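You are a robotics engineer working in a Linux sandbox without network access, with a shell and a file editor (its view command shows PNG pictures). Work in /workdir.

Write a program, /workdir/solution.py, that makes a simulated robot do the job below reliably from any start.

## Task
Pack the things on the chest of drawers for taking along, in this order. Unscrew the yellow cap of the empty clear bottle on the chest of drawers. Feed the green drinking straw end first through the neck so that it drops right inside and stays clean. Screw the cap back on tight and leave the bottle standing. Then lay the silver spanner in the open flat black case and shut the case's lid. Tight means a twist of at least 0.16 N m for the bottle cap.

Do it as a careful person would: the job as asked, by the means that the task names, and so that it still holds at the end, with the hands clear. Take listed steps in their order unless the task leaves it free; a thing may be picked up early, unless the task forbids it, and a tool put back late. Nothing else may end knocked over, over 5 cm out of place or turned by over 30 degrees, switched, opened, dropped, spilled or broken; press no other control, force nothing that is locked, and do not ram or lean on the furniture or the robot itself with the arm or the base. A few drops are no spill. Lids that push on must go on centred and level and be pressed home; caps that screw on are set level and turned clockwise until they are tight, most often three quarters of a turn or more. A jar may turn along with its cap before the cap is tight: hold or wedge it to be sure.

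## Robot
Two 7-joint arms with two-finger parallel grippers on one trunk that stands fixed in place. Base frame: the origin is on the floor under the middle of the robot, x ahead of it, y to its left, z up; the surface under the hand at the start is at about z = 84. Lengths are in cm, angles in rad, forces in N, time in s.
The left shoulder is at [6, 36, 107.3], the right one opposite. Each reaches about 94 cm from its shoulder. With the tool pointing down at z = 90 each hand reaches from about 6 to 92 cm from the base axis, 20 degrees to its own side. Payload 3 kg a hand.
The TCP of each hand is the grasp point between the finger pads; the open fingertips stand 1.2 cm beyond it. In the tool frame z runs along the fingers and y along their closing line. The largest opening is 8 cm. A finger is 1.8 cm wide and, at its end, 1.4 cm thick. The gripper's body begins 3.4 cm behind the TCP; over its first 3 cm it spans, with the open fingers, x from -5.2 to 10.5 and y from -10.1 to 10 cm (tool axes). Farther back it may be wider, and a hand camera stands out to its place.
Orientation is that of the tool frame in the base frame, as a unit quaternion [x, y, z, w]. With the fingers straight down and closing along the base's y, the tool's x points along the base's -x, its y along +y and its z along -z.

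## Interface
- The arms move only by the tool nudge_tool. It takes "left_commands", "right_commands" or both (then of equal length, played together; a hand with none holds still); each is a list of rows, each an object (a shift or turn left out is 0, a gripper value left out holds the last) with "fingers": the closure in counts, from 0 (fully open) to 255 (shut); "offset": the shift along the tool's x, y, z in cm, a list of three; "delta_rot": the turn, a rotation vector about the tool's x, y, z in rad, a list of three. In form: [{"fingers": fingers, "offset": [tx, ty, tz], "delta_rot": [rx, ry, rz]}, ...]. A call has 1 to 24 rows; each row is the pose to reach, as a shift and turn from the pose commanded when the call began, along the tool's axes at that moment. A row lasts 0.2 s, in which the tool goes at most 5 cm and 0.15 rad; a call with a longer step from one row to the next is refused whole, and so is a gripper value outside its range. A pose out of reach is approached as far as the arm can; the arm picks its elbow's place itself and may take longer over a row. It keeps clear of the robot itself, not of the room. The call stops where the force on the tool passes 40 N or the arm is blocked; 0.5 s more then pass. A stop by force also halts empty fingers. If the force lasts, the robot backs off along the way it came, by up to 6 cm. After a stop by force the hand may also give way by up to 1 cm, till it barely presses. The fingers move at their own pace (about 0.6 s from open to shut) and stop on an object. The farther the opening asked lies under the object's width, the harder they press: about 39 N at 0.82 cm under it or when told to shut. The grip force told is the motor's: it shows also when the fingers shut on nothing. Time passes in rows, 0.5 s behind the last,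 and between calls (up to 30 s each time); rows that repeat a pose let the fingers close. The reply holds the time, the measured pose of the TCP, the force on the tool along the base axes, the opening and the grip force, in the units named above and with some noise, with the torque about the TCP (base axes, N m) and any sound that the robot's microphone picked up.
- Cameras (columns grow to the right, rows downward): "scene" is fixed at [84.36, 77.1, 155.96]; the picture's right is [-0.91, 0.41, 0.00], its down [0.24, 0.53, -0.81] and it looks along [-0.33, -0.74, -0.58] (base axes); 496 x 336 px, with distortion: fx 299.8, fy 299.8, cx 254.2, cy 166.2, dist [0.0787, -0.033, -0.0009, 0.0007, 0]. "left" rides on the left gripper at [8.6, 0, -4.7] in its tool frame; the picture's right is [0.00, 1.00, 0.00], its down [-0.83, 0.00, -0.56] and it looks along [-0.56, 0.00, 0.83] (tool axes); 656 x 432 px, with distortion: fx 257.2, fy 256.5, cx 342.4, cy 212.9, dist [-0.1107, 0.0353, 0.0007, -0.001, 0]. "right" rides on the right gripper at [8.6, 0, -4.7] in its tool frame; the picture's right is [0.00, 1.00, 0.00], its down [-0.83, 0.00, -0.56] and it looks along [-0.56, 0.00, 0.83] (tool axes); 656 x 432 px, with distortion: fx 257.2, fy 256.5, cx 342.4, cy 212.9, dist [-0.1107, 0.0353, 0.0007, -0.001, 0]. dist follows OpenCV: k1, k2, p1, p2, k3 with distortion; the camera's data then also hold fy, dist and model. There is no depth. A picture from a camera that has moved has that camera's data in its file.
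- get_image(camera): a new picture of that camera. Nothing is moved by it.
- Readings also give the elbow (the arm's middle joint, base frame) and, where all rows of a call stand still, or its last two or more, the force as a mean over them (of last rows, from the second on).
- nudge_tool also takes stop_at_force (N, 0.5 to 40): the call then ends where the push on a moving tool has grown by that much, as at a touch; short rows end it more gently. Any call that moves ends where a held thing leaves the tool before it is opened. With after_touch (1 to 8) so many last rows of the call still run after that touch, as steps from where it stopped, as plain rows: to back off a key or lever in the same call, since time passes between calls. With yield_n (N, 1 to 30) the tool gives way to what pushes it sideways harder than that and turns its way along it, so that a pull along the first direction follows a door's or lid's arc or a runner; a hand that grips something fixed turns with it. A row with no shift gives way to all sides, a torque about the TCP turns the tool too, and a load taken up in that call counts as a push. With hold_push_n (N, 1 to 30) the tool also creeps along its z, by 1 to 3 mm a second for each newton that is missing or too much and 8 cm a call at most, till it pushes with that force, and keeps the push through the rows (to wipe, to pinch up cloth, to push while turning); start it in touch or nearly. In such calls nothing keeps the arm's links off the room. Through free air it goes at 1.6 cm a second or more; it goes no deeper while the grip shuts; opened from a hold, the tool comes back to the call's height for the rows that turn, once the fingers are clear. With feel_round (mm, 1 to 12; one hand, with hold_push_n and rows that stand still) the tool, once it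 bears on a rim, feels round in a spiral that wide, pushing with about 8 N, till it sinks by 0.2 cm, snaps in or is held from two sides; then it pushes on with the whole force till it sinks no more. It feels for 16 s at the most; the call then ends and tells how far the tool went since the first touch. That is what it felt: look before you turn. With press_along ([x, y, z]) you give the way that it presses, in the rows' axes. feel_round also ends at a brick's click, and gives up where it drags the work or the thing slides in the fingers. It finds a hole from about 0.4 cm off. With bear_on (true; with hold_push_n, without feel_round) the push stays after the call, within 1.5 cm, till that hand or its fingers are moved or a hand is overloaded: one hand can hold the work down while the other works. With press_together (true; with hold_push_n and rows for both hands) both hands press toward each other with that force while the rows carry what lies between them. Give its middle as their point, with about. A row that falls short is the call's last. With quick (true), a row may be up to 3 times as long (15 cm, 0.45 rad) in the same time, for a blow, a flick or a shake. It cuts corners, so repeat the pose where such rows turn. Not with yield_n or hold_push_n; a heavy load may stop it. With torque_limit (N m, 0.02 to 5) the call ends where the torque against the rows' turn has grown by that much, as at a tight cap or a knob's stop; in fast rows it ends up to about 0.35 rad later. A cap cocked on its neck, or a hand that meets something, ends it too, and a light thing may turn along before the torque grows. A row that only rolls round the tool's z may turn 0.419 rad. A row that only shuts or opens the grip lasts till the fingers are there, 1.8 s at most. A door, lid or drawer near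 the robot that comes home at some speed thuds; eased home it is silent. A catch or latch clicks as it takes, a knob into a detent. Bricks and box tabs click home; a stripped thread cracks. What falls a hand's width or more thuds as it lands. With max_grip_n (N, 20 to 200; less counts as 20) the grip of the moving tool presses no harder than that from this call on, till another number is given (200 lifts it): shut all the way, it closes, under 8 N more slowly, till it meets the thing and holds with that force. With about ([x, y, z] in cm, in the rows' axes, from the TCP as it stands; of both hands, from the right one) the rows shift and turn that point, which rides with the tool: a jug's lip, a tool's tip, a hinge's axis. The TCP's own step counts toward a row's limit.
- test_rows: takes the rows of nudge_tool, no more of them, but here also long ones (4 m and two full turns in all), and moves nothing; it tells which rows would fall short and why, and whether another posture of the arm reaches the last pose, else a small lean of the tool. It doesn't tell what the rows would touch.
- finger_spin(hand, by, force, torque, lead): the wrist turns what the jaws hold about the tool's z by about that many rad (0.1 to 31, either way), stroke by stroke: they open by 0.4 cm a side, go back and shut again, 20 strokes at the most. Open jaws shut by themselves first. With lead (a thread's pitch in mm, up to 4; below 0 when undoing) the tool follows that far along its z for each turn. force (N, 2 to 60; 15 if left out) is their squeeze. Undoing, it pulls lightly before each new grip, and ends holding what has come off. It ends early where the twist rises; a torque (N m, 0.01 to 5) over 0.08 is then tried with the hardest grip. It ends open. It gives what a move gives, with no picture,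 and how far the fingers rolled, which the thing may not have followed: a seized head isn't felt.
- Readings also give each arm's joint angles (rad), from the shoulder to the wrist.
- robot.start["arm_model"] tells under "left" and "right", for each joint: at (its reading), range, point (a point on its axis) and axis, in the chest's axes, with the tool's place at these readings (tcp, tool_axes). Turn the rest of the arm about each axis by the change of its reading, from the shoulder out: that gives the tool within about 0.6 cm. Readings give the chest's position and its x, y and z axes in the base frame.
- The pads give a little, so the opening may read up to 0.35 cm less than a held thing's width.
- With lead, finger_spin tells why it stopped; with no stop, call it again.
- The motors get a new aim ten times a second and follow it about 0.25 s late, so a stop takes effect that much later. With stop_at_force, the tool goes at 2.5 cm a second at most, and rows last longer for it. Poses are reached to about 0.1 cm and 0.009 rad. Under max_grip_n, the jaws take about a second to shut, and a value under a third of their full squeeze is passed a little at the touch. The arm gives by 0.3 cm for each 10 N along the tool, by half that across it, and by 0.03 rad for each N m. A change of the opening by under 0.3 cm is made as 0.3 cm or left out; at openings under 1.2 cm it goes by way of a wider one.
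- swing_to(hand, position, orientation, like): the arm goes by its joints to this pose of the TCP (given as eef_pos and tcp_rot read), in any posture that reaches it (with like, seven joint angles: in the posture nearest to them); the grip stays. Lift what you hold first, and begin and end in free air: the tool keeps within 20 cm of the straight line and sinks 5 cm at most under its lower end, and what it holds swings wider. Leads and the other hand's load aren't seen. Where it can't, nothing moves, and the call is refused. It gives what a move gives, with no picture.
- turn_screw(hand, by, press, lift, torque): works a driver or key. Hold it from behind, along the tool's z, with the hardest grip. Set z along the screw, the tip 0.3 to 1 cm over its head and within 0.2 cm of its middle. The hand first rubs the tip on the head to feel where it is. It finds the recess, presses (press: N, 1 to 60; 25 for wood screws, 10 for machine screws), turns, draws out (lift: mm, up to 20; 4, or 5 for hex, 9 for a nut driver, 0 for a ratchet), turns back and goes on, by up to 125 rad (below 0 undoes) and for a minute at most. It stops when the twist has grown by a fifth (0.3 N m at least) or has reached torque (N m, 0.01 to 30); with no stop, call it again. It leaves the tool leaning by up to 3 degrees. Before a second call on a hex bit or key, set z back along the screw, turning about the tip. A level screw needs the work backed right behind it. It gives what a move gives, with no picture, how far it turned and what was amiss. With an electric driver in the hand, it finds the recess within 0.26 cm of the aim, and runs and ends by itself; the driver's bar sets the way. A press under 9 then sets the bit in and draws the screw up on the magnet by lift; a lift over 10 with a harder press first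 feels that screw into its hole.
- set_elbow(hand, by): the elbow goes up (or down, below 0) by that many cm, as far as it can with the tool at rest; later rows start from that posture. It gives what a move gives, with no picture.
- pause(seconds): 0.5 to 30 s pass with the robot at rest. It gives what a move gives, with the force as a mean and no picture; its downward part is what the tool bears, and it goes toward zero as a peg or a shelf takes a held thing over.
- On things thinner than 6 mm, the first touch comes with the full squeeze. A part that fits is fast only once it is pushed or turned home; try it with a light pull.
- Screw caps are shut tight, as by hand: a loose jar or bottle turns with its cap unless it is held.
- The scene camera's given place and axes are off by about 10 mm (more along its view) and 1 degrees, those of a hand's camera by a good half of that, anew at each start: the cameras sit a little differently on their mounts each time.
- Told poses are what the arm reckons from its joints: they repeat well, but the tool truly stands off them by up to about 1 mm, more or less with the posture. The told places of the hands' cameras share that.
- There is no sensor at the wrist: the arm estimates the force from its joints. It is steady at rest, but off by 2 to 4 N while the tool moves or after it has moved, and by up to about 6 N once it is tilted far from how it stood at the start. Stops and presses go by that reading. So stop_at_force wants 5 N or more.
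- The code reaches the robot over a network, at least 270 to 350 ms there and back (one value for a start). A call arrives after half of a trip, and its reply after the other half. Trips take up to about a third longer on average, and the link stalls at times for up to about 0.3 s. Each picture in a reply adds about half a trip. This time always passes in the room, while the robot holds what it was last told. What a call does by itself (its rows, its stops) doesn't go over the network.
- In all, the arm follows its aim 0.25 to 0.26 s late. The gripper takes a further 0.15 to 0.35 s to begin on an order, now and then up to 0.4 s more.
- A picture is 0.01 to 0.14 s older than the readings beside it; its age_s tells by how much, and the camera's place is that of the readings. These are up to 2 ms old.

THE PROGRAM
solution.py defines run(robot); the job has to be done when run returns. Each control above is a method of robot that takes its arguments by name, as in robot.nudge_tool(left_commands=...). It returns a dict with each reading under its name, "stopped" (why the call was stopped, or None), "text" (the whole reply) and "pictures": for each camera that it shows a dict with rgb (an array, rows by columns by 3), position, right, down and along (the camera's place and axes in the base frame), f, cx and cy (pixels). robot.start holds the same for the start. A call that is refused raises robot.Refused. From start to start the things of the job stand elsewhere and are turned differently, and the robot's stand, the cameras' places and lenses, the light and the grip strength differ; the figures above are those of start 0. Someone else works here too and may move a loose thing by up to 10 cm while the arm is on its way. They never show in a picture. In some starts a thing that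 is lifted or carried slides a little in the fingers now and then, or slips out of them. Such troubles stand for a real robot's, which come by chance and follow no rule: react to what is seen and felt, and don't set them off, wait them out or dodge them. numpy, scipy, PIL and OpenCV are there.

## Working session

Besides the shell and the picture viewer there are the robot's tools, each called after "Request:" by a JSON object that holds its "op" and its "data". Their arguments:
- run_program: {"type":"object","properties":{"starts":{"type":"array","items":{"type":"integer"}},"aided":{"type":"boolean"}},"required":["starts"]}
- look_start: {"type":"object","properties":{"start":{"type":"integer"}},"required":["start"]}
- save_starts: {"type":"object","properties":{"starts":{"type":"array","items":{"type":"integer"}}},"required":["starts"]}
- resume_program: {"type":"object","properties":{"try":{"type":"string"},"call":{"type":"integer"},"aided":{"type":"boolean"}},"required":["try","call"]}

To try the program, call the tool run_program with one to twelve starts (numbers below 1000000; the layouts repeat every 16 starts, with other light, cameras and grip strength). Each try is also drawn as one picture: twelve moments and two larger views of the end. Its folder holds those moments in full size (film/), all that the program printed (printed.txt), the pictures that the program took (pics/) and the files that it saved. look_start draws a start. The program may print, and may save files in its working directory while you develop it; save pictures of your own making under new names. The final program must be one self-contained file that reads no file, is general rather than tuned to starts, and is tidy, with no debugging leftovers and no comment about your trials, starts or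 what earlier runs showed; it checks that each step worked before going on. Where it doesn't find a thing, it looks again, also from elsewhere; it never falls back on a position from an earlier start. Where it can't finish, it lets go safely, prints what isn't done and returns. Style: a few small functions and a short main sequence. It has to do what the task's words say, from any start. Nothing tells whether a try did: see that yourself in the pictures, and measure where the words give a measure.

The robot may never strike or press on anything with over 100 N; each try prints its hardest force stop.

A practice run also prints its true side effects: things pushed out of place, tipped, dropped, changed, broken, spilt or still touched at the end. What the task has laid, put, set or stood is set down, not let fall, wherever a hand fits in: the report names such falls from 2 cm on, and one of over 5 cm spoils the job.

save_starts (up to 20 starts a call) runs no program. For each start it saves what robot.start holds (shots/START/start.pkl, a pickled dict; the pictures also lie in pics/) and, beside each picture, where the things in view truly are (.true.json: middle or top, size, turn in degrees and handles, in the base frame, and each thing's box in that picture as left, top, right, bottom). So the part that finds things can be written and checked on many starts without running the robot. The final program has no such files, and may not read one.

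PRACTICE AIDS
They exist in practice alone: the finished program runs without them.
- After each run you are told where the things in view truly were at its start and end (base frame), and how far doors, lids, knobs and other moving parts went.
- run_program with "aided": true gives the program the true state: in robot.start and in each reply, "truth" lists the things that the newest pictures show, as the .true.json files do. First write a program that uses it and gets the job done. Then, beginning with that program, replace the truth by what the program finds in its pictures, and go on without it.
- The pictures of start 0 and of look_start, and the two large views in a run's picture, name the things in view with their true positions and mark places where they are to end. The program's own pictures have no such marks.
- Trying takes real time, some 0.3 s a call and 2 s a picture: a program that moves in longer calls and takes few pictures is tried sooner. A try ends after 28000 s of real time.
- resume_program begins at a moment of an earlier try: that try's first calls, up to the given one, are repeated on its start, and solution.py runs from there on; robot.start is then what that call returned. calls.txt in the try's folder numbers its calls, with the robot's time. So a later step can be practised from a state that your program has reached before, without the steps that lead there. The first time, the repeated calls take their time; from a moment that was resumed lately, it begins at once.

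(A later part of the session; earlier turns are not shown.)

```bash
cd /workdir && cat src/d_cell.py src/e_ways.py
```

```text
# ---------------------------------------------------------------- the work place

# How a thing is searched for: the least score that counts, the spacing and headings of the first tries, the later steps.
# A second look is drawn to the known place by pull, and doubts it where another place scores over rival and by lead more.
Kind = namedtuple('Kind', 'sure spacing headings step pull rival lead')
KINDS = {'bottle': Kind(.32, .8, [0], (.3, .3, 0), .3, .32, .05),
         'cap': Kind(.25, 1, [0, 90], (.3, .3, .4), .02, .4, .05),
         'case': Kind(.6, 3, range(0, 360, 15), (.8, .8, .08), .06, .5, .12),
         'straw': Kind(.45, 1.2, range(0, 180, 9), (.45, .45, .04), .02, .45, .05),
         'spanner': Kind(.52, 1.2, range(0, 180, 9), (.45, .45, .06), .02, .52, .05)}
RODS = {'straw': (STRAW_LENGTH, .7), 'spanner': (SPANNER_LENGTH - 2, 1), 'cap': (0, 2)}
SURVEY = [(0, .75, 0, 38), (.8, .95, 0, 38), (0, 1.4, .8, 42), (0, 1.15, 0, 33), (0, 1.4, -.8, 42), (-.8, .95, 0, 38)]


class Cell:
    """The robot, its latest readings, and the places where the things were last seen."""

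    def __init__(self, robot):
        self.robot, self.read = robot, dict(robot.start)
        self.arms = self.left, self.right = Arm(self, 'left'), Arm(self, 'right')
        self.mounts = {'left': self.left.mount, 'right': self.right.mount, 'scene': np.zeros(6)}
        self.woods = {camera: [WOOD] for camera in self.mounts}
        self.places, self.homes, self.lost, self.doubtful = {}, {}, set(), []
        self.capped, self.cap_fell, self.fed, self.tight, self.lid = True, False, False, False, LID_OPEN
        self.sounds, self.work_spot, self.seeker = '', None, self.right

    def call(self, control, **arguments):
        reply = getattr(self.robot, control)(**arguments)
        self.read.update(reply)
        self.sounds += str(reply.get('heard', ''))
        return reply

    def view(self, camera, reply):
        balls = [np.concatenate(parts) for parts in zip(*(arm.balls(arm.q) for arm in self.arms))]
        view = View(reply['pictures'][camera], self.mounts[camera], balls, np.median(self.woods[camera], 0))
        if 'chest' in self.places:
            view.learn_wood(self.places['chest'])
            self.woods[camera].append(view.wood)
        return view

    def picture(self, camera):
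        return self.view(camera, self.call('get_image', camera=camera))

    def frame_of(self, name):
        """Takes poses from a thing's own frame to the base frame, also where it lies in the case or on its rim."""
        length = {'spanner': SPANNER_LENGTH, 'cap': 1}.get(name)
        lift, slope = resting(self.places[name], self.places['case'], length) if length else (0, 0)
        return stand(self.places[name]) @ shifted(tilted((0, -1, 0), np.arctan(slope)), lift * UP)

    def spanner_lift(self):
        return resting(self.places['spanner'], self.places['case'])[0]

    def shape(self, name, place, skip=()):
        if name == 'case':
            return tray_solids(place) * ('tray' not in skip) + lid_solids(place, self.lid) * ('lid' not in skip)
        if name == 'unseen':
            return [solid(at(place, TOP), (*CHEST, 23), 0, yawed(place[2]))]
        if name in RODS:
            return rod_solids(place, *RODS[name])
        return {'chest': chest_solids, 'fan': fan_solids, 'bottle': bottle_solids}[name](place)

    def things(self, *skip):
        skip += tuple(arm.holds for arm in self.arms if arm.holds != 'bottle')
        return sum((self.shape(name, place, skip) for name, place in self.places.items() if name not in skip), self.doubtful)

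    def supposing(self, name, place, question):
        """The answer to a question about the cell if a thing stood at another place."""
        real, self.places[name] = self.places[name], place
        try:
            return question(self)
        finally:
            self.places[name] = real

    def solids(self, arm, *skip):
        other = self.other(arm)
        return self.things(*skip) + TRUNK + other.solids(other.q) * (other.side not in skip)

    def other(self, arm):
        return self.right if arm is self.left else self.left

    def overhang(self, points, margin=4.):
        """How far points lie outside the chest's top, less a margin."""
        chest = self.places['chest']
        local = (points[..., :2] - chest[:2]) @ yawed(chest[2])[:2, :2]
        return norm(np.maximum(np.abs(local) - CHEST + margin, 0))

    def hazard(self, load, points):
        """How bad it is to carry a load at these points: beyond the top or, for the spanner, high over the case."""
        hazard = self.overhang(points) * bool(load)
        if load == 'spanner':
            hazard += ramp(norm(points[..., :2] - self.places['case'][:2]), 13, 8) * np.clip(points[..., 2] - RIM - 3, 0, 10)
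        return hazard

    def anywhere(self, spacing, headings=(0,)):
        """Places all over the chest's top."""
        local = grid(np.arange(1 - CHEST[0], CHEST[0], spacing), np.arange(1 - CHEST[1], CHEST[1], spacing), headings)
        return np.c_[placed(local, self.places['chest']), local[:, 2]]

    def scorer(self, name, views, places):
        if name == 'case':
            return partial(case_score, views, self.lid)
        if name == 'bottle':
            return partial(bottle_score, views, self.capped)
        lid = lid_solids(self.places['case'], self.lid)
        if name == 'cap':
            return partial(cap_score, views, self.places['case'], lid)
        level = partial(flat_score, fine=.15, views=views, places=places, screens=lid)
        if name == 'straw':
            return level(STRAW_MODEL)
        return partial(spanner_score, views, self.places['case'], lid, level(SPANNER_MODEL), level(ON_EDGE_MODEL))

    def likelihood(self, name, score, blurred, places):
        """The score, lessened far from where the thing last was, and at the fan's bright foot."""
        from_last, from_fan = (norm((places - self.places.get(thing, places))[:, :2]) for thing in (name, 'fan'))
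        return score(blurred, places) * (1 - ramp(from_last, 15, 40) / 4 - ramp(from_fan, 16, 13) / 3)

    def search(self, arm, name, views=()):
        """Find a thing anywhere on the top, looking from one side after another until it is seen for sure."""
        views, kind = list(views), KINDS[name]
        places = self.anywhere(kind.spacing, np.radians(kind.headings))
        target = self.places.get(name, self.places['chest'])
        for wish, strictness in zip([*SURVEY[::-1], None], (1, 1, 1, 1, .95, .9, .85)):
            if len(views) > 2:
                place, score = refine(partial(self.likelihood, name, self.scorer(name, views, places)), places, kind.step)
                if score > strictness * kind.sure:
                    if name in self.places and (name != 'case' or self.lid == LID_DOWN):
                        place[2] -= np.pi * round((place[2] - self.places[name][2]) / np.pi)
                    self.places[name], self.doubtful = place, []
                    self.lost.discard(name)
                    return
            if len(views) > 4:
                target = self.places['chest']
            check(wish, f'the {name} is not to be seen')
            views.append(arm.look(at(target, TOP + 13 * (name == 'bottle')), *wish))

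    def confirm(self, name, views):
        """Correct a thing's place by the views; False if they do not show it there, or show it better nearby."""
        last, kind = self.places[name], KINDS[name]
        places = self.anywhere(kind.spacing, np.radians(kind.headings))
        places = np.vstack([last, places[norm(places[:, :2] - last[:2]) < 13]])
        score, pull = self.scorer(name, views, places), kind.pull * np.array([1, 1, 50])
        place, _ = climb(lambda trial: score(False, trial) - (trial - last) ** 2 @ pull,
                         last + kind.step * RNG.normal(size=(200, 3)), np.divide(kind.step, 2), keep=2, rounds=9)
        here, (rival, there) = score(False, place[None])[0], refine(score, places, kind.step)
        if here < .6 * kind.sure or (there > max(here + kind.lead, kind.rival) and norm(rival[:2] - place[:2]) > 1.5):
            self.doubtful = self.shape(name, rival) * bool(there > kind.sure)
            return False
        self.places[name] = place
        return True

    def look_again(self, arm, name, views=None):
        """Make sure that a thing is still in its place, from other sides too if there is any doubt."""
        last, tool, retreat = self.places[name], arm.pose, arm.retreat
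        if self.confirm(name, views or [arm.picture()]):
            return
        self.lost.add(name)
        arm.withdraw()
        posture = arm.q
        self.search(arm, name)
        change = self.places[name] - last
        check(norm(change[:2]) < 1.5 and np.cos(change[2]) > .99, f'the {name} has moved')
        arm.travel(posture)
        arm.retreat = retreat
        arm.move(tool)


def find_furniture(cell, views):
    places = grid(range(10, 101, 4), range(-70, 71, 4), np.radians(range(-96, 97, 6)))
    chest, score = refine(flat_score(CHEST_MODEL, .5, views, places), places, (1.5, 1.5, .035))
    check(score > 2, 'the chest of drawers is not in view')
    for view in views:
        view.learn_wood(chest)
    cell.places.update(chest=chest, unseen=chest)
    places = cell.anywhere(2)
    cell.places['fan'] = at(refine(flat_score(FAN_MODEL, .5, views, places), places, (1.5, 1.5, 0))[0], chest[2])


def survey(cell):
    """Look over the chest with each hand, set its camera right, and find the things."""
    first = {camera: cell.picture(camera) for camera in cell.mounts}
    find_furniture(cell, list(first.values()))
    views = []
    for arm in (cell.right, cell.left):
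        cell.other(arm).park()
        away = at(cell.places['chest'] - arm.shoulder, 0)
        target = at(arm.shoulder, TOP) + min(norm(away) - 8, 80) * unit(away)
        targets = target + np.outer([-14, 14] * 3, np.cross(UP, unit(away)))
        own = [first[arm.side]] + [arm.look(point, *wish) for point, wish in zip(targets, SURVEY)]
        arm.mount[:], doubt = calibrate(own)
        check(doubt < .5, f'the {arm.side} camera could not be set right')
        views += own
    find_furniture(cell, views)
    for name in ('bottle', 'case', 'straw', 'spanner'):
        cell.search(cell.left, name, views)
    del cell.places['unseen']


# ---------------------------------------------------------------- ways to get at the things

# Paths of the tool in the frame of a thing, with a cost each. The hand looks at the thing from the first poses.
Ways = namedtuple('Ways', 'thing paths costs width skip spare')
HEADINGS = np.radians(range(0, 360, 15))
CAP_GRIP, STRAW_DROP = TOP + 22.5, TOP + 23.7


def ways(thing, options, width=8., skip=(), spare=lambda place: []):
    """skip names the things that the hand may touch, and spare gives further room that it has to leave free."""
    paths, costs = zip(*options)
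    return Ways(thing, np.array(paths), np.array(costs, float), width, skip, spare)


def raised(tool, *heights):
    return [shifted(tool, height * UP) for height in heights]


def cap_ways(holder=0.):
    """Straight down on the bottle, with the camera best across the heading of the hand that holds it."""
    return ways('bottle', [(raised(pose(CAP_GRIP * UP, leaning(heading, 0.)), 6.5, 4, 1.5), 3 * np.cos(heading - holder) ** 2)
                           for heading in HEADINGS])


def loose_cap_ways():
    """Straight down on the cap, best with the fingers on its round wall if it lies on its side."""
    return ways('cap', [(raised(pick_pose(0, heading, 0.), 12, 4, 0), 4 * np.sin(heading) ** 2 + 3 * np.sin(2 * heading) ** 2)
                        for heading in HEADINGS], 4.5, ('cap',))


def hold_ways():
    options = []
    for heading, lean in grid(HEADINGS, np.radians([78, 72])):
        tool = pose((TOP + 14) * UP - .4 * flat(heading), leaning(heading, lean))
        options.append(([shifted(tool, up * UP - back * flat(heading)) for back, up in ((11, 3), (6, .5), (0, 0))], 3 * np.cos(lean)))
    return ways('bottle', options, skip=('bottle',), spare=headroom)


def carry_ways(track):
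    """Take the bottle by its top, carry it just over the chest along the track, and draw back.

    The hand always leans, since the cap may cling to pads that stand square to it.
    """
    options = []
    for heading, lean, roll in grid(HEADINGS, np.radians([16, 28, 42, 60, 78]), (0, np.pi)):
        tool = pose((CAP + .1 + .4 * np.cos(lean)) * UP, leaning(heading, lean) @ turned(UP, roll))
        back = UP / 3 - tool[:3, 2]
        carry = [shifted(tool, point + 1.3 * UP) for point in track]
        options.append(([shifted(tool, 8 * back), shifted(tool, 3.5 * back), tool, *carry, shifted(carry[-1], 5 * back)], 2 * lean + roll / 3))
    return ways('bottle', options, skip=('bottle',))


def pick_pose(along, heading, lean):
    """The fingertips just over the top, astride a thing that lies along x."""
    rot = leaning(heading, lean)
    return pose((along, 0, TOP + .14 + .9 * abs(np.sin(lean))) - FINGERTIP * rot[:, 2], rot)


def pick_path(along, heading, lean):
    tool = pick_pose(along, heading, lean)
    return [shifted(tool, 4 * UP - 8 * tool[:3, 2]), *raised(tool, 4, 2, 0)]


def straw_ways():
    options = []
    for end, inward, turn, lean in grid((0, np.pi), (2.5, 5, 8), (0, np.pi), np.linspace(-1, 1, 9)):
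        path = pick_path((inward - STRAW_LENGTH / 2) * np.cos(end), end + turn, lean)
        options.append((path, .4 * inward + turn / 3 + 3 * abs(lean) + 4 * lean ** 2))
    return ways('straw', options, 2.5, ('straw',))


def feed_pose(tip, direction, heading, height):
    """The tool pose that hangs a straw, given in the tool's frame, straight over the neck with its tip at this height."""
    rot = frame(-UP, flat(heading)) @ frame(direction, UP).T
    return pose(height * UP - rot @ tip, rot)


def feed_ways(tip=(-19, 0, 1), direction=(-1, 0, 0), headings=HEADINGS):
    tools = [feed_pose(np.array(tip), np.array(direction), heading, NECK) for heading in headings]
    return ways('bottle', [(raised(tool, 4.5, -8, STRAW_DROP + 2 * abs(direction[2]) - tool[2, 3]), 0) for tool in tools], .6)


def lay_ways(lean, along):
    """Low over the rim into the case, tipped away from its lid, and out again; along is where the fingers are on the spanner."""
    options = []
    for heading, tip, x, y, turn in grid((0, np.pi), np.radians([15, 20, 25]), (-1, 0, 1), (-.6, -1.2, -1.8), (-.25, 0, .25)):
        tool = pose((x, y, TOP + 1.8), turned((1, 0, 0), tip) @ yawed(turn)) @ shifted(pick_pose(along * np.cos(heading), heading, lean), -TOP * UP)
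        options.append((raised(tool, 3.2, 2.8, 0, 4) + [shifted(tool, (0, -2, 13))], 3 * tip + .4 * abs(x) + 2 * abs(turn)))
    return ways('case', options, 1.8, ('spanner',))


def spanner_ways(cell, lean):
    """Down on the spanner, so that the hand can go straight on into the case.

    A spanner on the case's rim has room under it, so there the fingers go deeper and may tip aside.
    """
    options, lay, on_rim = [], lay_ways(lean, 0), cell.spanner_lift() > 1
    case = np.linalg.inv(cell.frame_of('spanner')) @ cell.frame_of('case')
    for along, heading, tip in grid((0, -1.5, 1.5, -3.2, 3.2), (0, np.pi), (0, -.35, .35) if on_rim else [0]):
        pick = tilted((1, 0, 0), tip) @ shifted(pick_path(along, heading, lean), -.6 * on_rim * UP)
        for i in RNG.choice(len(lay.paths), 24, replace=False):
            turn = Rot.from_matrix((np.linalg.inv(pick[0]) @ case @ lay.paths[i, 0])[:3, :3]).magnitude()
            options.append(([*pick, *case @ lay.paths[i]], 1.5 * abs(along) + 6 * abs(tip) + turn + lay.costs[i]))
    return ways('spanner', options, 2.3, ('spanner',), lambda _: tray_solids(cell.places['case'], .5 * on_rim))


def lid_ways(angle):
    """Come behind the lid with shut fingertips and follow the arc of its edge; a push lower down drags the case."""
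    lids = [lid_frame(np.zeros(3), a) for a in np.linspace(angle, np.radians(15), 7)]
    options = []
    for (out, behind), along, (heading, lean), roll in itertools.product(
            ((10, 2), (11.5, 3), (12.4, 2.6)), (-7.5, -4, 0, 4, 7.5), [(0., 0.), *grid(HEADINGS[::3], (.3, .6, 1))], HEADINGS[::6]):
        rot = leaning(heading, lean) @ turned(UP, roll)
        tips = [(along, out, -LID_DEPTH - behind)] + [(along, 12.1 - .5 * lean, -LID_DEPTH - 1)] * 2 + [(along, 11.3, -LID_DEPTH - 1)] * 4
        path = [pose(hinge + axes @ tip - .3 * rot[:, 2], rot) for (hinge, axes), tip in zip(lids, tips)]
        entry = [shifted(path[0], back * unit(UP / 2 - rot[:, 2])) for back in (9, 5.5, 3, 1.5)]
        options.append((entry + path, .4 * abs(along) + 1.5 * lean + rot[1, 2]))
    found, lid = ways('case', options, 0., ('lid', 'spanner')), lid_solids(np.zeros(3), angle)
    clear = gap(*carried(np.vstack([HAND, finger_balls(0)]), found.paths[:, :5]), lid).min(1) > .7
    return found._replace(paths=found.paths[clear], costs=found.costs[clear])


def slide_ways(start, end):
    """Put spread fingertips down on both sides of the case's middle line, and push its front wall along that line."""
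    options = []
    for heading, lean, aside in grid((-np.pi / 2, np.pi / 2), (0, -.25, .25, -.5, .5), (0, -1.5, 1.5)):
        down, pushed = (shifted(pick_pose(aside, heading, lean), (0, y, 1.7)) for y in (start, end))
        options.append((raised(down, 12, 5, 0) + raised(pushed, 0, 5), 6 * abs(lean) + abs(aside)))
    return ways('case', options, 6., ('tray', 'spanner') + ('lid',) * bool(end > start))


def press_ways():
    options = []
    for heading, lean in grid(HEADINGS, (0, .3, .6)):
        tool = shifted(pick_pose(0, heading, lean), (0, -4.3, RIM + LID_DEPTH - TOP))
        options.append((raised(tool, 12, 4), 6 * lean))
    return ways('case', options, 0.)


def choose(cell, arm, options, alone=False):
    """Plan one of the ways; alone leaves the other arm out of account."""
    solids = cell.solids(arm, *options.skip, *('left', 'right') * alone) + options.spare(cell.places[options.thing])
    return arm.plan(cell.frame_of(options.thing) @ options.paths, options.costs, solids, options.width)


def free_arm(cell, options):
    """An empty hand that can follow one of these ways, with the other arm parked; or None."""
    for arm in (cell.right, cell.left):
        if not arm.holds and choose(cell, arm, options, alone=True):
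            cell.other(arm).park()
            return arm
    return None


def check_way(cell, way, name):
    """A thing that there is no way to may not be where it seems to be."""
    if not way:
        cell.lost.add(name)
        raise Trouble(f'no hand can get at the {name}')


def approach(cell, arm, options):
    """Go toward a thing, looking at it twice more on the way; gives the rest of the path."""
    choice = arm and (choose(cell, arm, options) or choose(cell, arm, options))
    check_way(cell, choice, options.thing)
    path = options.paths[choice.index]
    arm.travel(choice.postures[0])
    arm.opening, arm.retreat = options.width, []
    for tool in path[:2]:
        arm.retreat = [arm.pose]
        arm.move(cell.frame_of(options.thing) @ tool, fingers=None if arm.holds else closure_for(options.width))
        cell.look_again(arm, options.thing)
    path = cell.frame_of(options.thing) @ path
    arm.retreat = [path[1], path[0]]
    return path[2:]
```

```bash
cd /workdir && sed -n 1,380p src/f_job.py
```

```text
# ---------------------------------------------------------------- moving things about

AWAY = np.array([-100., 0, 0])


def free_room(cell, spots, *skip):
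    """How far spots on the top are from its edge and from the things on it."""
    column = spots[..., None, :] * [1, 1, 0] + np.outer(TOP + np.array([1, 11, 21]), UP)
    things = cell.things('chest', *skip) + lid_solids(cell.places['case'], 0.)
    return np.minimum(gap(column, 0, things), 20 - cell.overhang(spots, 20))


def stretch(arm, spots):
    """How far spots lie beyond an arm's easy reach."""
    return np.maximum(norm(spots[:, :2] - arm.shoulder[:2]) - 68, 0)


def put_down(cell, arm):
    """Lay what a hand holds on a free part of the top."""
    name, spots = arm.holds, cell.anywhere(4, HEADINGS[::3])
    along = np.insert(placed(grid(np.linspace(-.5, .5, 7) * RODS[name][0], [0]), spots), 2, 0, axis=-1)
    room = np.minimum(free_room(cell, along).min(1), 8)
    costs = .1 * norm(spots[:, :2] - arm.pos[:2]) + stretch(cell.right if name == 'cap' else arm, spots) - room
    spots, costs = spots[room > 3], costs[room > 3]
    paths = np.array([raised(stand(spot) @ arm.grasp, 12, 1.5) for spot in spots])
    choice = arm.plan(paths, costs, cell.solids(arm), 3.3)
    check(choice, f'there is no room to put the {name} down')
    arm.travel(choice.postures[0])
    arm.opening, arm.retreat = arm.width + 2, [paths[choice.index, 0]]
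    arm.move(paths[choice.index, 1])
    arm.touch(1.7)
    cell.places[name] = spots[choice.index]
    arm.let_go()


def free_track(cell, spot):
    """The shifts that take the bottle round the tall things, and if it can be the flat ones, to a spot; or None."""
    start = at(cell.places['bottle'], 0)
    bends = np.vstack([(start + spot) / 2, cell.anywhere(3)])
    points = np.concatenate([np.linspace(start, bends, 12), np.linspace(bends, spot, 12)])
    room = free_room(cell, points, 'bottle', 'straw', 'spanner')
    costs = norm(bends - start) + norm(spot - bends) + 2 * np.maximum(6 - free_room(cell, points, 'bottle'), 0).sum(0)
    costs[room.min(0) < min(4.5, room[0, 0] - .3, room[-1, 0] - .3)] = np.inf
    return [0 * start, bends[costs.argmin()] - start, spot - start] if np.isfinite(costs.min()) else None


def carry_bottle(cell, spot):
    """Stand the bottle at a spot; False if no hand has a way there."""
    track = free_track(cell, spot)
    arm = track and free_arm(cell, carry_ways(track))
    if not arm:
        return False
    grasp, *path, _ = approach(cell, arm, carry_ways(track))
    start, back = cell.places['bottle'], (arm.retreat[-1] - grasp)[:3, 3]
    arm.move(grasp)
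    check(2.2 < arm.grip(255, 25) < 3.6, 'the hand has missed the bottle')
    arm.holds = 'bottle'
    cell.homes.setdefault('bottle', start)
    try:
        arm.move(*path, step=1.5)
    finally:
        cell.places['bottle'] = at(start + arm.pos - grasp[:3, 3], 0)
        arm.retreat = [shifted(arm.pose, back)]
        if arm.gripping:
            arm.touch(2.1)
    arm.let_go()
    cell.look_again(arm, 'bottle')
    return True


def move_bottle(cell, doable):
    """Stand the bottle at a free spot that makes some work doable."""
    spots = cell.anywhere(2)
    room = free_room(cell, spots, 'bottle')
    costs = stretch(cell.right, spots) - 1.5 * np.minimum(room, 10) + .15 * norm(spots - cell.places['bottle'])
    for spot in [spots[i] for i in np.argsort(costs + RNG.uniform(0, 2, len(spots))) if room[i] > 5.5][:40]:
        if cell.supposing('bottle', spot, doable) and carry_bottle(cell, spot):
            return


def bottle_workable(cell):
    """Whether both hands can do the rest of their work on the bottle."""
    needs = [(cell.right, cap_ways()), (cell.left, hold_ways())]
    if not cell.fed:
        needs += [(cell.left, feed_ways()), (cell.left, straw_ways())][:1 if cell.left.holds == 'straw' else 2]
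    return gap(at(cell.places['bottle'], CAP + 8)[None], 13.5, cell.things('bottle')) > 0 and all(
        (choice := choose(cell, arm, options, alone=True)) and choice.room > 1 for arm, options in needs)


def make_workable(cell):
    """Stand the bottle elsewhere if the hands cannot work on it where it is."""
    if cell.work_spot is not None and norm(cell.places['bottle'] - cell.work_spot) < 1.5:
        return
    if not any(bottle_workable(cell) for _ in range(2)):
        if cell.left.holds == 'straw':
            put_down(cell, cell.left)
        elif cell.left.holds:
            cell.left.let_go()
        move_bottle(cell, bottle_workable)
    cell.work_spot = cell.places['bottle']


def put_bottle_back(cell):
    home = cell.homes.get('bottle')
    if home is not None and norm(cell.places['bottle'] - home) > 3.5:
        spots = home + np.insert(np.vstack([(0, 0), ring(1.5, 8), ring(3, 8)]), 2, 0, axis=1)
        spots = spots[np.argsort(.2 * norm(spots - home) - np.minimum(free_room(cell, spots, 'bottle'), 4.5))]
        check(any(carry_bottle(cell, spot) for spot in spots[:5]), 'the bottle cannot be put back')


def moved_back(case, distance):
    return case + distance * yawed(case[2])[:, 1]


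def slide_case(cell, distance):
    """Draw the open case forward from inside (distance below 0), or push the case back from outside."""
    options = slide_ways(-2.5, distance - 5.2) if distance < 0 else slide_ways(-10.5, distance - 7.3)
    arm = free_arm(cell, options)
    *path, up = approach(cell, arm, options)
    arm.move(*path, step=1)
    cell.places['case'] = moved_back(cell.places['case'], distance)
    arm.retreat = [up, shifted(up, 7 * UP)]
    arm.withdraw()
    cell.look_again(arm, 'case')


def case_can_slide(cell, distance):
    case, leading = cell.places['case'], [(-CASE[1], 1)] if distance < 0 else [(7, 1), (10.5, 8), (13, 14)]
    swept = [(x * CASE[0], y + share * distance, TOP + z, 1) for y, z in leading
             for x, share in grid(np.linspace(-1, 1, 15), np.linspace(.2, 1, 7))]
    return not cell.overhang(moved_back(case, distance), 5) and gap(swept @ stand(case)[:3].T, .5, cell.things('case')) > 0


def case_shift(cell, doable):
    """How far the case has to slide back (forward, below 0) to make some work doable; None if that is of no help."""
    for distance in (0, -4, -6, -7.5, -9, 3, 6):
        if (not distance or case_can_slide(cell, distance)) and cell.supposing('case', moved_back(cell.places['case'], distance), doable):
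            return distance
    return None


def make_room(cell, doable):
    """Slide the case and stand the bottle aside, as far as some work on the case needs it."""
    def possible(cell):
        return case_shift(cell, doable) is not None

    cell.homes.setdefault('case', cell.places['case'])
    if not possible(cell) and cell.supposing('bottle', AWAY, possible):
        move_bottle(cell, possible)
    if distance := case_shift(cell, doable):
        slide_case(cell, distance)


def put_case_back(cell):
    """Slide the case to where it stood: forward while it is open, back when it is shut."""
    case = cell.places['case']
    distance = (cell.homes.get('case', case) - case) @ yawed(case[2])[:, 1]
    if (distance > 3 if cell.lid == LID_DOWN else distance < -3.6):
        slide_case(cell, distance - .7 * np.sign(distance))


# ---------------------------------------------------------------- the cap

def hold_bottle(cell):
    """Hold the bottle from the side with the left hand; gives the hand's heading."""
    left = cell.left
    if left.holds == 'bottle':
        return bearing(left.pose[:3, 2])
    make_workable(cell)
    if not cell.right.holds or not choose(cell, left, hold_ways()):
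        cell.right.park()
    left.move(*approach(cell, left, hold_ways()))
    check(4.8 < left.grip(255, 30) < 6.6, 'the left hand has missed the bottle')
    left.holds, across = 'bottle', left.pose[:3, 1]
    cell.places['bottle'] = at(cell.places['bottle'] + across * (at(left.pos - cell.places['bottle'], 0) @ across), 0)
    return bearing(left.pose[:3, 2])


def spin(cell, by, force, **options):
    """Turn the cap until the wrist stops by itself; gives the reason and the angle."""
    rolled = 0
    for more in (0, 15, 30):
        reply = cell.call('finger_spin', hand='right', by=by, force=force + more, lead=3 * int(np.sign(by)), **options)
        rolled += abs(reply['fingers rolled'])
        if reply['stopped']:
            break
    return str(reply['stopped']), rolled


def take_cap(arm):
    arm.take('cap', np.array([[0, 0, .6, 1.7]]), pick_pose(0, 0., 0.))
    arm.move(shifted(arm.pose, -4.5 * arm.pose[:3, 2]))


def twist_off(cell):
    cell.lost.add('cap')
    stopped, _ = spin(cell, -12, 30)
    check('come off' in stopped and 2.6 < cell.right.width < 3.4, f'the cap has not come off ({stopped})')
    cell.capped = False
    cell.lost.remove('cap')
    take_cap(cell.right)


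def look_at_bottle(cell, arm):
    return [arm.look(at(cell.places['bottle'], CAP - 8), side, .6) for side in (-.8, 0, .8)]


def find_cap(cell, arm):
    """A cap that has left the hand is either on the neck or on the top."""
    views, top = look_at_bottle(cell, arm), at(cell.places['bottle'], CAP + .3)[None]
    cell.capped = np.median([view.sample(view.cue('yellow'), top) for view in views]) > .5
    cell.places.pop('cap', None)
    if cell.capped:
        cell.lost.remove('cap')
    else:
        cell.search(arm, 'cap', views)


def cap_reachable(cell):
    return choose(cell, cell.right, loose_cap_ways(), alone=True)


def pick_cap(cell):
    """A cap that has lain on its side is set down again aslant, so that it tips over."""
    right = cell.right
    if not cap_reachable(cell) and cell.supposing('bottle', AWAY, cap_reachable):
        move_bottle(cell, lambda cell: cap_reachable(cell) and bottle_workable(cell))
    cell.left.park()
    right.move(*approach(cell, right, loose_cap_ways()), step=1)
    check(1 < right.grip(255, 25) < 3.6, 'the hand has missed the cap')
    del cell.places['cap']
    take_cap(right)
    view = right.picture()
    if view.sample(view.cue('yellow'), right.pos + [1.4 * UP]) > .5 or abs(right.width - 3) > .3:
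        right.grasp = pick_pose(0, 0., .75)
        cell.lost.add('cap')
        put_down(cell, right)
        raise Trouble('the cap lay on its side')


def turn_cap_over(cell):
    """Pass the cap from the right hand to the left one, which lays it down the other way up."""
    left, right = cell.arms
    facing = np.array([raised(pose(1.1 * UP, leaning(side * np.pi / 2, 0.)), 7, 0) for side in (1, -1)])
    spots = cell.anywhere(3, np.radians(range(60, 151, 15)))
    clear_hands(cell)
    left.park()
    for spot in RNG.permutation(spots[cell.overhang(spots) == 0])[:200]:
        tool = pose(at(spot, TOP + RNG.uniform(15, 35)), leaning(spot[2], np.pi / 2))
        giving = right.plan(tool[None, None], np.zeros(1), cell.solids(right), 8.)
        taking = giving and left.plan(tool @ facing, np.zeros(2), cell.solids(left, 'right'), 8.)
        if taking and min(giving.room, taking.room) > 2:
            break
    check(taking, 'the hands cannot meet')
    right.travel(giving.postures[0])
    left.travel(taking.postures[0])
    left.retreat = [left.pose]
    left.move(*right.pose @ facing[taking.index], step=1, fingers=0)
    check(2.6 < left.grip(255, 25) < 3.4, 'the left hand has missed the cap')
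    right.let_go()
    take_cap(left)
    right.park()
    put_down(cell, left)


def unscrew_cap(cell):
    """A cap that has fallen back on the neck is first run a little way on."""
    if cell.capped:
        above, = approach(cell, cell.right, cap_ways(hold_bottle(cell)))
        cell.right.move(shifted(above, (CAP_GRIP + .4 * cell.cap_fell - above[2, 3]) * UP))
        if cell.cap_fell:
            cell.call('finger_spin', hand='right', by=2.5, force=25, lead=3, torque=.3)
        twist_off(cell)


def seat_cap(cell, above):
    """Set the cap down on the neck; tells whether it has sunk over the rim."""
    right, on_rim = cell.right, CAP_GRIP + .8
    right.move(above)
    check(right.touch(2.5), 'the cap has not met the neck')
    felt = right.pos[2] > on_rim and cell.call('nudge_tool', right_commands=[{}] * 2, hold_push_n=6, feel_round=5)['stopped']
    return right.pos[2] <= on_rim or 'sank' in str(felt)


def screw_cap_on(cell):
    left, right = cell.arms
    if cell.tight:
        return
    if cell.capped:
        unscrew_cap(cell)
    elif not right.holds:
        pick_cap(cell)
    seen, = approach(cell, right, cap_ways(hold_bottle(cell)))
    to_held = at(left.pose @ [0, 0, .3, 1] - seen[:, 3], 0)
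    if not any(seat_cap(cell, shifted(seen, share * to_held)) for share in (.4, 1, 0)):
        if cell.cap_fell:
            turn_cap_over(cell)
        raise Trouble('the cap does not go over the neck')
    stopped, rolled = spin(cell, 12, 25, torque=.3)
    right.holds, right.load, cell.capped = None, NOTHING, True
    cell.tight = 'torque' in stopped and rolled > 3 and right.pos[2] < CAP_GRIP + .4
    if not cell.tight:
        twist_off(cell)
        raise Trouble(f'the cap has not run home ({stopped})')
    right.let_go()
    left.let_go()
    cell.look_again(right, 'bottle', [right.picture(), left.picture()])


# ---------------------------------------------------------------- the straw

def take_rod(cell, arm, name, length, radius):
    """Note that the hand holds a long thing, with balls along it from its near end to its far end, and lift it."""
    grasp = np.linalg.inv(cell.frame_of(name)) @ arm.pose
    ends = sorted([np.linalg.solve(grasp, [x, 0, TOP + .35, 1])[:3] for x in (length / 2, -length / 2)], key=norm)
    above, entry = arm.retreat
    arm.take(name, np.insert(np.linspace(*ends, 12), 3, radius, axis=1), grasp)
    arm.move(above, (above + entry) / 2, step=1.5)


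def pick_straw(cell):
    """The straw bears no more than a slight pinch, and the jaws stop that exactly only if they have just been shut."""
    left = cell.left
    left.grip(255)
    left.move(*approach(cell, left, straw_ways()), step=.6)
    left.grip(closure_for(.6))
    take_rod(cell, left, 'straw', STRAW_LENGTH, .5)
    check(left.has_load(), 'the fingers have missed the straw')


def sight_straw(arm, own, side):
    """Correct how the straw sits in a hand, by that hand's own view and one from the side; gives its tip and direction."""
    tool, (near, far) = arm.pose, arm.load[[0, -1], :3]
    shaft, end = np.arange(-16, 0, .7), np.arange(-6, 5, .1)

    def line(trials):
        tips = far + trials * [0, 1, 1]
        return tips, unit(tips - near - trials[:, :1] * UP)

    def ridge(view, trials, distances):
        tips, directions = (part[:, None] @ tool[:3, :3].T for part in line(trials))
        points = tool[:3, 3] + tips + distances[:, None] * directions
        across = unit(np.cross(directions, points - view.eye))
        a, b, *flanks = (view.sample(view.cue('greenness'), points + aside * across) for aside in (.2, -.2, .7, -.7))
        return np.tanh(8 * np.maximum((a + b) / 2 - np.maximum(*flanks), 0))

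    def score(trials):
        return .3 * ridge(own, trials, shaft[:15]).mean(1) + ridge(side, trials, shaft).mean(1) - trials ** 2 @ [.03, .03, .001]

    best = climb(score, grid((-.4, 0, .4), (-.4, 0, .4), np.arange(-9, 9, .2)), .15, rounds=8)[0][None]
    check(min(ridge(view, best, shaft).mean() for view in (own, side)) > .15, 'the straw is not to be seen in the hand')
    (tip,), (direction,) = line(best)
    tip = tip + end[np.cumsum(ridge(side, best, end) - .25).argmax()] * direction
    arm.load[:, :3] = np.linspace(tip - STRAW_LENGTH * direction, tip, len(arm.load))
    return tip, direction


def watch_neck(cell):
    """Set the right camera beside the neck, across the left hand's way; gives the headings that it can guide."""
    left, neck = cell.left, at(cell.places['bottle'], NECK + 3)
    plans = [choose(cell, left, options, alone=True) for options in (feed_ways(), straw_ways())]
    check(plans[0], 'the left hand cannot bring the straw over the bottle')
    avoid = [part for plan in plans if plan for q in plan.postures for part in left.solids(q)]
    sides = HEADINGS[plans[0].index] - bearing(cell.right.shoulder - neck) + np.array([1, -1]) * np.pi / 2
    view = cell.right.look(neck, sides, .5, 0, 30, [*avoid, solid(neck + 10 * UP, (0, 0, 18), 8)])
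    return HEADINGS[np.abs(np.cos(HEADINGS - bearing(neck - view.eye))) < .6]


def straw_is_in(cell, views):
    """Whether a green line runs from the bottle's floor to its neck, and none shows over the neck."""
    axis, bore = at(cell.places['bottle'], 0), grid(*[np.linspace(-1, 1, 9)] * 2, [NECK - 1])
    feet = np.insert(ring(2.4, 48), 2, TOP + .5, axis=1)[:, None]
    lines = axis + np.linspace(feet, bore, 14)[2:12]
    return (max(np.ptp(view.sample(view.cue('greenish'), lines).mean(0)) for view in views) > .7
            and min(view.sample(view.cue('green'), axis + bore + 3.5 * UP).max() for view in views) < .5)


def find_straw(cell, arm, views=()):
```

```bash
cd /workdir && sed -n 381,800p src/f_job.py
```

```text
    """A straw that has left the hand is either in the bottle or on the top."""
    if not (views and straw_is_in(cell, views)):
        views = look_at_bottle(cell, arm)
        cell.search(arm, 'bottle', views)
    cell.fed = straw_is_in(cell, views)
    if cell.fed:
        del cell.places['straw']
        cell.lost.remove('straw')
    else:
        cell.search(arm, 'straw', views)


def feed_straw(cell):
    left, right = cell.arms
    if cell.fed:
        return
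    unscrew_cap(cell)
    make_workable(cell)
    headings = watch_neck(cell)
    if left.holds == 'bottle':
        left.let_go()
        cell.look_again(left, 'bottle', [left.picture(), right.picture()])
    if not left.holds:
        pick_straw(cell)
    tip, direction = left.load[-1, :3], unit(left.load[-1, :3] - left.load[0, :3])
    choice = choose(cell, left, feed_ways(tip, direction, headings))
    check(choice, 'the left hand cannot bring the straw over the bottle')
    left.travel(choice.postures[0])
    for height in (NECK + 1.2, NECK - 2.5):
        views = [left.picture(), right.picture()]
        tip, direction = sight_straw(left, *views)
        cell.look_again(right, 'bottle', views[1:])
        left.move(stand(cell.places['bottle']) @ feed_pose(tip, direction, headings[choice.index], height), step=1)
        left.retreat = [shifted(left.pose, (NECK + 4.5 - height) * UP)]
    left.lift(STRAW_DROP + 2 * abs(direction[2]) - left.pos[2], step=1)
    left.opening, left.retreat = 3.3, [shifted(left.pose, 3 * UP), shifted(left.pose, 5 * UP - 8 * left.pose[:3, 2])]
    cell.lost.add('straw')
    left.let_go()
    find_straw(cell, left, [left.picture(), right.picture()])
    check(cell.fed, 'the straw is not in the bottle')


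# ---------------------------------------------------------------- the spanner and the case

def spanner_plan(cell):
    """The ways, with the least lean of the hand, on which the spanner can be taken into the case; or None."""
    plans = (spanner_ways(cell, lean) for lean in (0, -.3, .3, -.6, .6, -.9, .9))
    return next((options for options in plans if any(choose(cell, arm, options, alone=True) for arm in cell.arms)), None)


def pick_spanner(cell):
    cell.left.park()
    cell.look_again(cell.right, 'case', [cell.right.look(at(cell.places['case'], RIM))])
    make_room(cell, spanner_plan)
    options = spanner_plan(cell)
    check_way(cell, options, 'spanner')
    arm = free_arm(cell, options)
    arm.move(approach(cell, arm, options)[1], step=.6)
    check(.2 < arm.grip(255) < 1.6, 'the hand has missed the spanner')
    take_rod(cell, arm, 'spanner', SPANNER_LENGTH - 1.5, 1.1)
    return arm


def spanner_is_in(cell):
    return .1 < cell.spanner_lift() < 1


def lay_spanner(cell):
    arm = next((arm for arm in cell.arms if arm.holds == 'spanner'), None)
    if arm or not spanner_is_in(cell):
        arm = arm or pick_spanner(cell)
        middle, axis = arm.load[:, :3].mean(0), unit(arm.load[-1, :3] - arm.load[0, :3])
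        inside, *arm.retreat = approach(cell, arm, lay_ways(-np.arctan(axis[2] / axis[0]), middle[0]))
        arm.move(inside)
        check(arm.touch(2.6) and arm.gripping, 'the spanner has not met the floor of the case')
        cell.places['spanner'] = at(arm.pos + arm.pose[:3, :3] @ middle, bearing(arm.pose[:3, :3] @ axis))
        arm.lift(.45)
        arm.let_go()
        cell.look_again(arm, 'spanner')
        check(spanner_is_in(cell), 'the spanner is not in the case')
    del cell.places['spanner']


def look_at_lid(cell, arm):
    """Find out how far the lid is open, and where the case is now."""
    views = [arm.look(at(cell.places['case'], RIM), side, .8) for side in (-.8, 0, .8)]
    step = KINDS['case'].step
    places = cell.places['case'] + step * RNG.normal(size=(300, 3)) * 2
    fits = {lid: refine(partial(case_score, views, lid), places, step) for lid in (LID_DOWN, .7, 1.4, LID_OPEN)}
    cell.lid = max(fits, key=lambda lid: fits[lid][1])
    cell.places['case'] = fits[cell.lid][0]
    cell.lost.discard('lid')


def lid_reachable(cell):
    options = lid_ways(cell.lid)
    return any((choice := choose(cell, arm, options, alone=True)) and choice.room > .6 for arm in cell.arms)


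def lower_lid(cell):
    if cell.lid == LID_DOWN:
        return
    make_room(cell, lid_reachable)
    options = lid_ways(cell.lid)
    arm = free_arm(cell, options)
    path = approach(cell, arm, options)
    arm.move(*path[:3], step=1)
    cell.sounds = ''
    cell.lost.add('lid')
    try:
        arm.move(*path[3:], step=1)
    finally:
        arm.retreat = [shifted(arm.pose, 7 * unit(UP - arm.pose[:3, 2]))]
    cell.lid = LID_DOWN
    arm.withdraw()
    look_at_lid(cell, arm)
    check(cell.lid == LID_DOWN, 'the lid is still open')


def latch_lid(cell):
    arm = free_arm(cell, press_ways())
    approach(cell, arm, press_ways())
    arm.lift(-2.5)
    for force in (8, 16, 25, 33):
        check(arm.touch(2.5, force), 'the lid is not under the fingers')
        if 'click' in cell.sounds:
            break
        arm.lift(.7)
    check('click' in cell.sounds, 'the lid has not clicked shut')
    arm.withdraw()


# ---------------------------------------------------------------- the job

def clear_hands(cell):
    """Draw the hands back after a trouble, and note what has slipped out of them."""
    for arm in (cell.right, cell.left):
        held = arm.holds and arm.has_load()
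        if arm.holds and not held:
            cell.lost.add(arm.holds)
            cell.cap_fell |= arm.holds == 'cap'
            cell.places[arm.holds] = at(arm.pos, bearing(arm.pose[:3, 0]))
        if arm.holds in RODS and held:
            arm.withdraw()
        elif arm.holds or arm.retreat:
            arm.let_go()
            cell.seeker = arm


def recover(cell):
    """Find what has got lost, with the two hands' cameras taking turns."""
    clear_hands(cell)
    cell.work_spot = None
    if not cell.lost:
        return
    arm = cell.other(cell.seeker) if cell.seeker.holds in ('straw', 'spanner') else cell.seeker
    cell.seeker = cell.other(arm)
    if not cell.seeker.holds:
        cell.seeker.park()
    finders = {'straw': find_straw, 'cap': find_cap, 'lid': look_at_lid}
    for name in sorted(cell.lost):
        if name in finders:
            finders[name](cell, arm)
        else:
            cell.search(arm, name)


def give_up(cell):
    for arm in cell.arms:
        if arm.holds:
            put_down(cell, arm)


def attempt(cell, step, between=recover):
    """Do a step, beginning it anew after each trouble; tells whether it was done."""
    for again in range(8):
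        try:
            if again:
                between(cell)
            step(cell)
            return True
        except Exception as trouble:
            print(f'{step.__name__}: {trouble}')
    return False


def run(robot):
    cell = Cell(robot)
    steps = [survey, unscrew_cap, feed_straw, screw_cap_on, put_bottle_back,
             lay_spanner, put_case_back, lower_lid, latch_lid, put_case_back, put_bottle_back]
    while steps and attempt(cell, steps[0]):
        del steps[0]
    if steps:
        attempt(cell, clear_hands, clear_hands)
        attempt(cell, give_up, clear_hands)
    print('Not done: ' + ', '.join(step.__name__ for step in steps) if steps else 'Done.')
```

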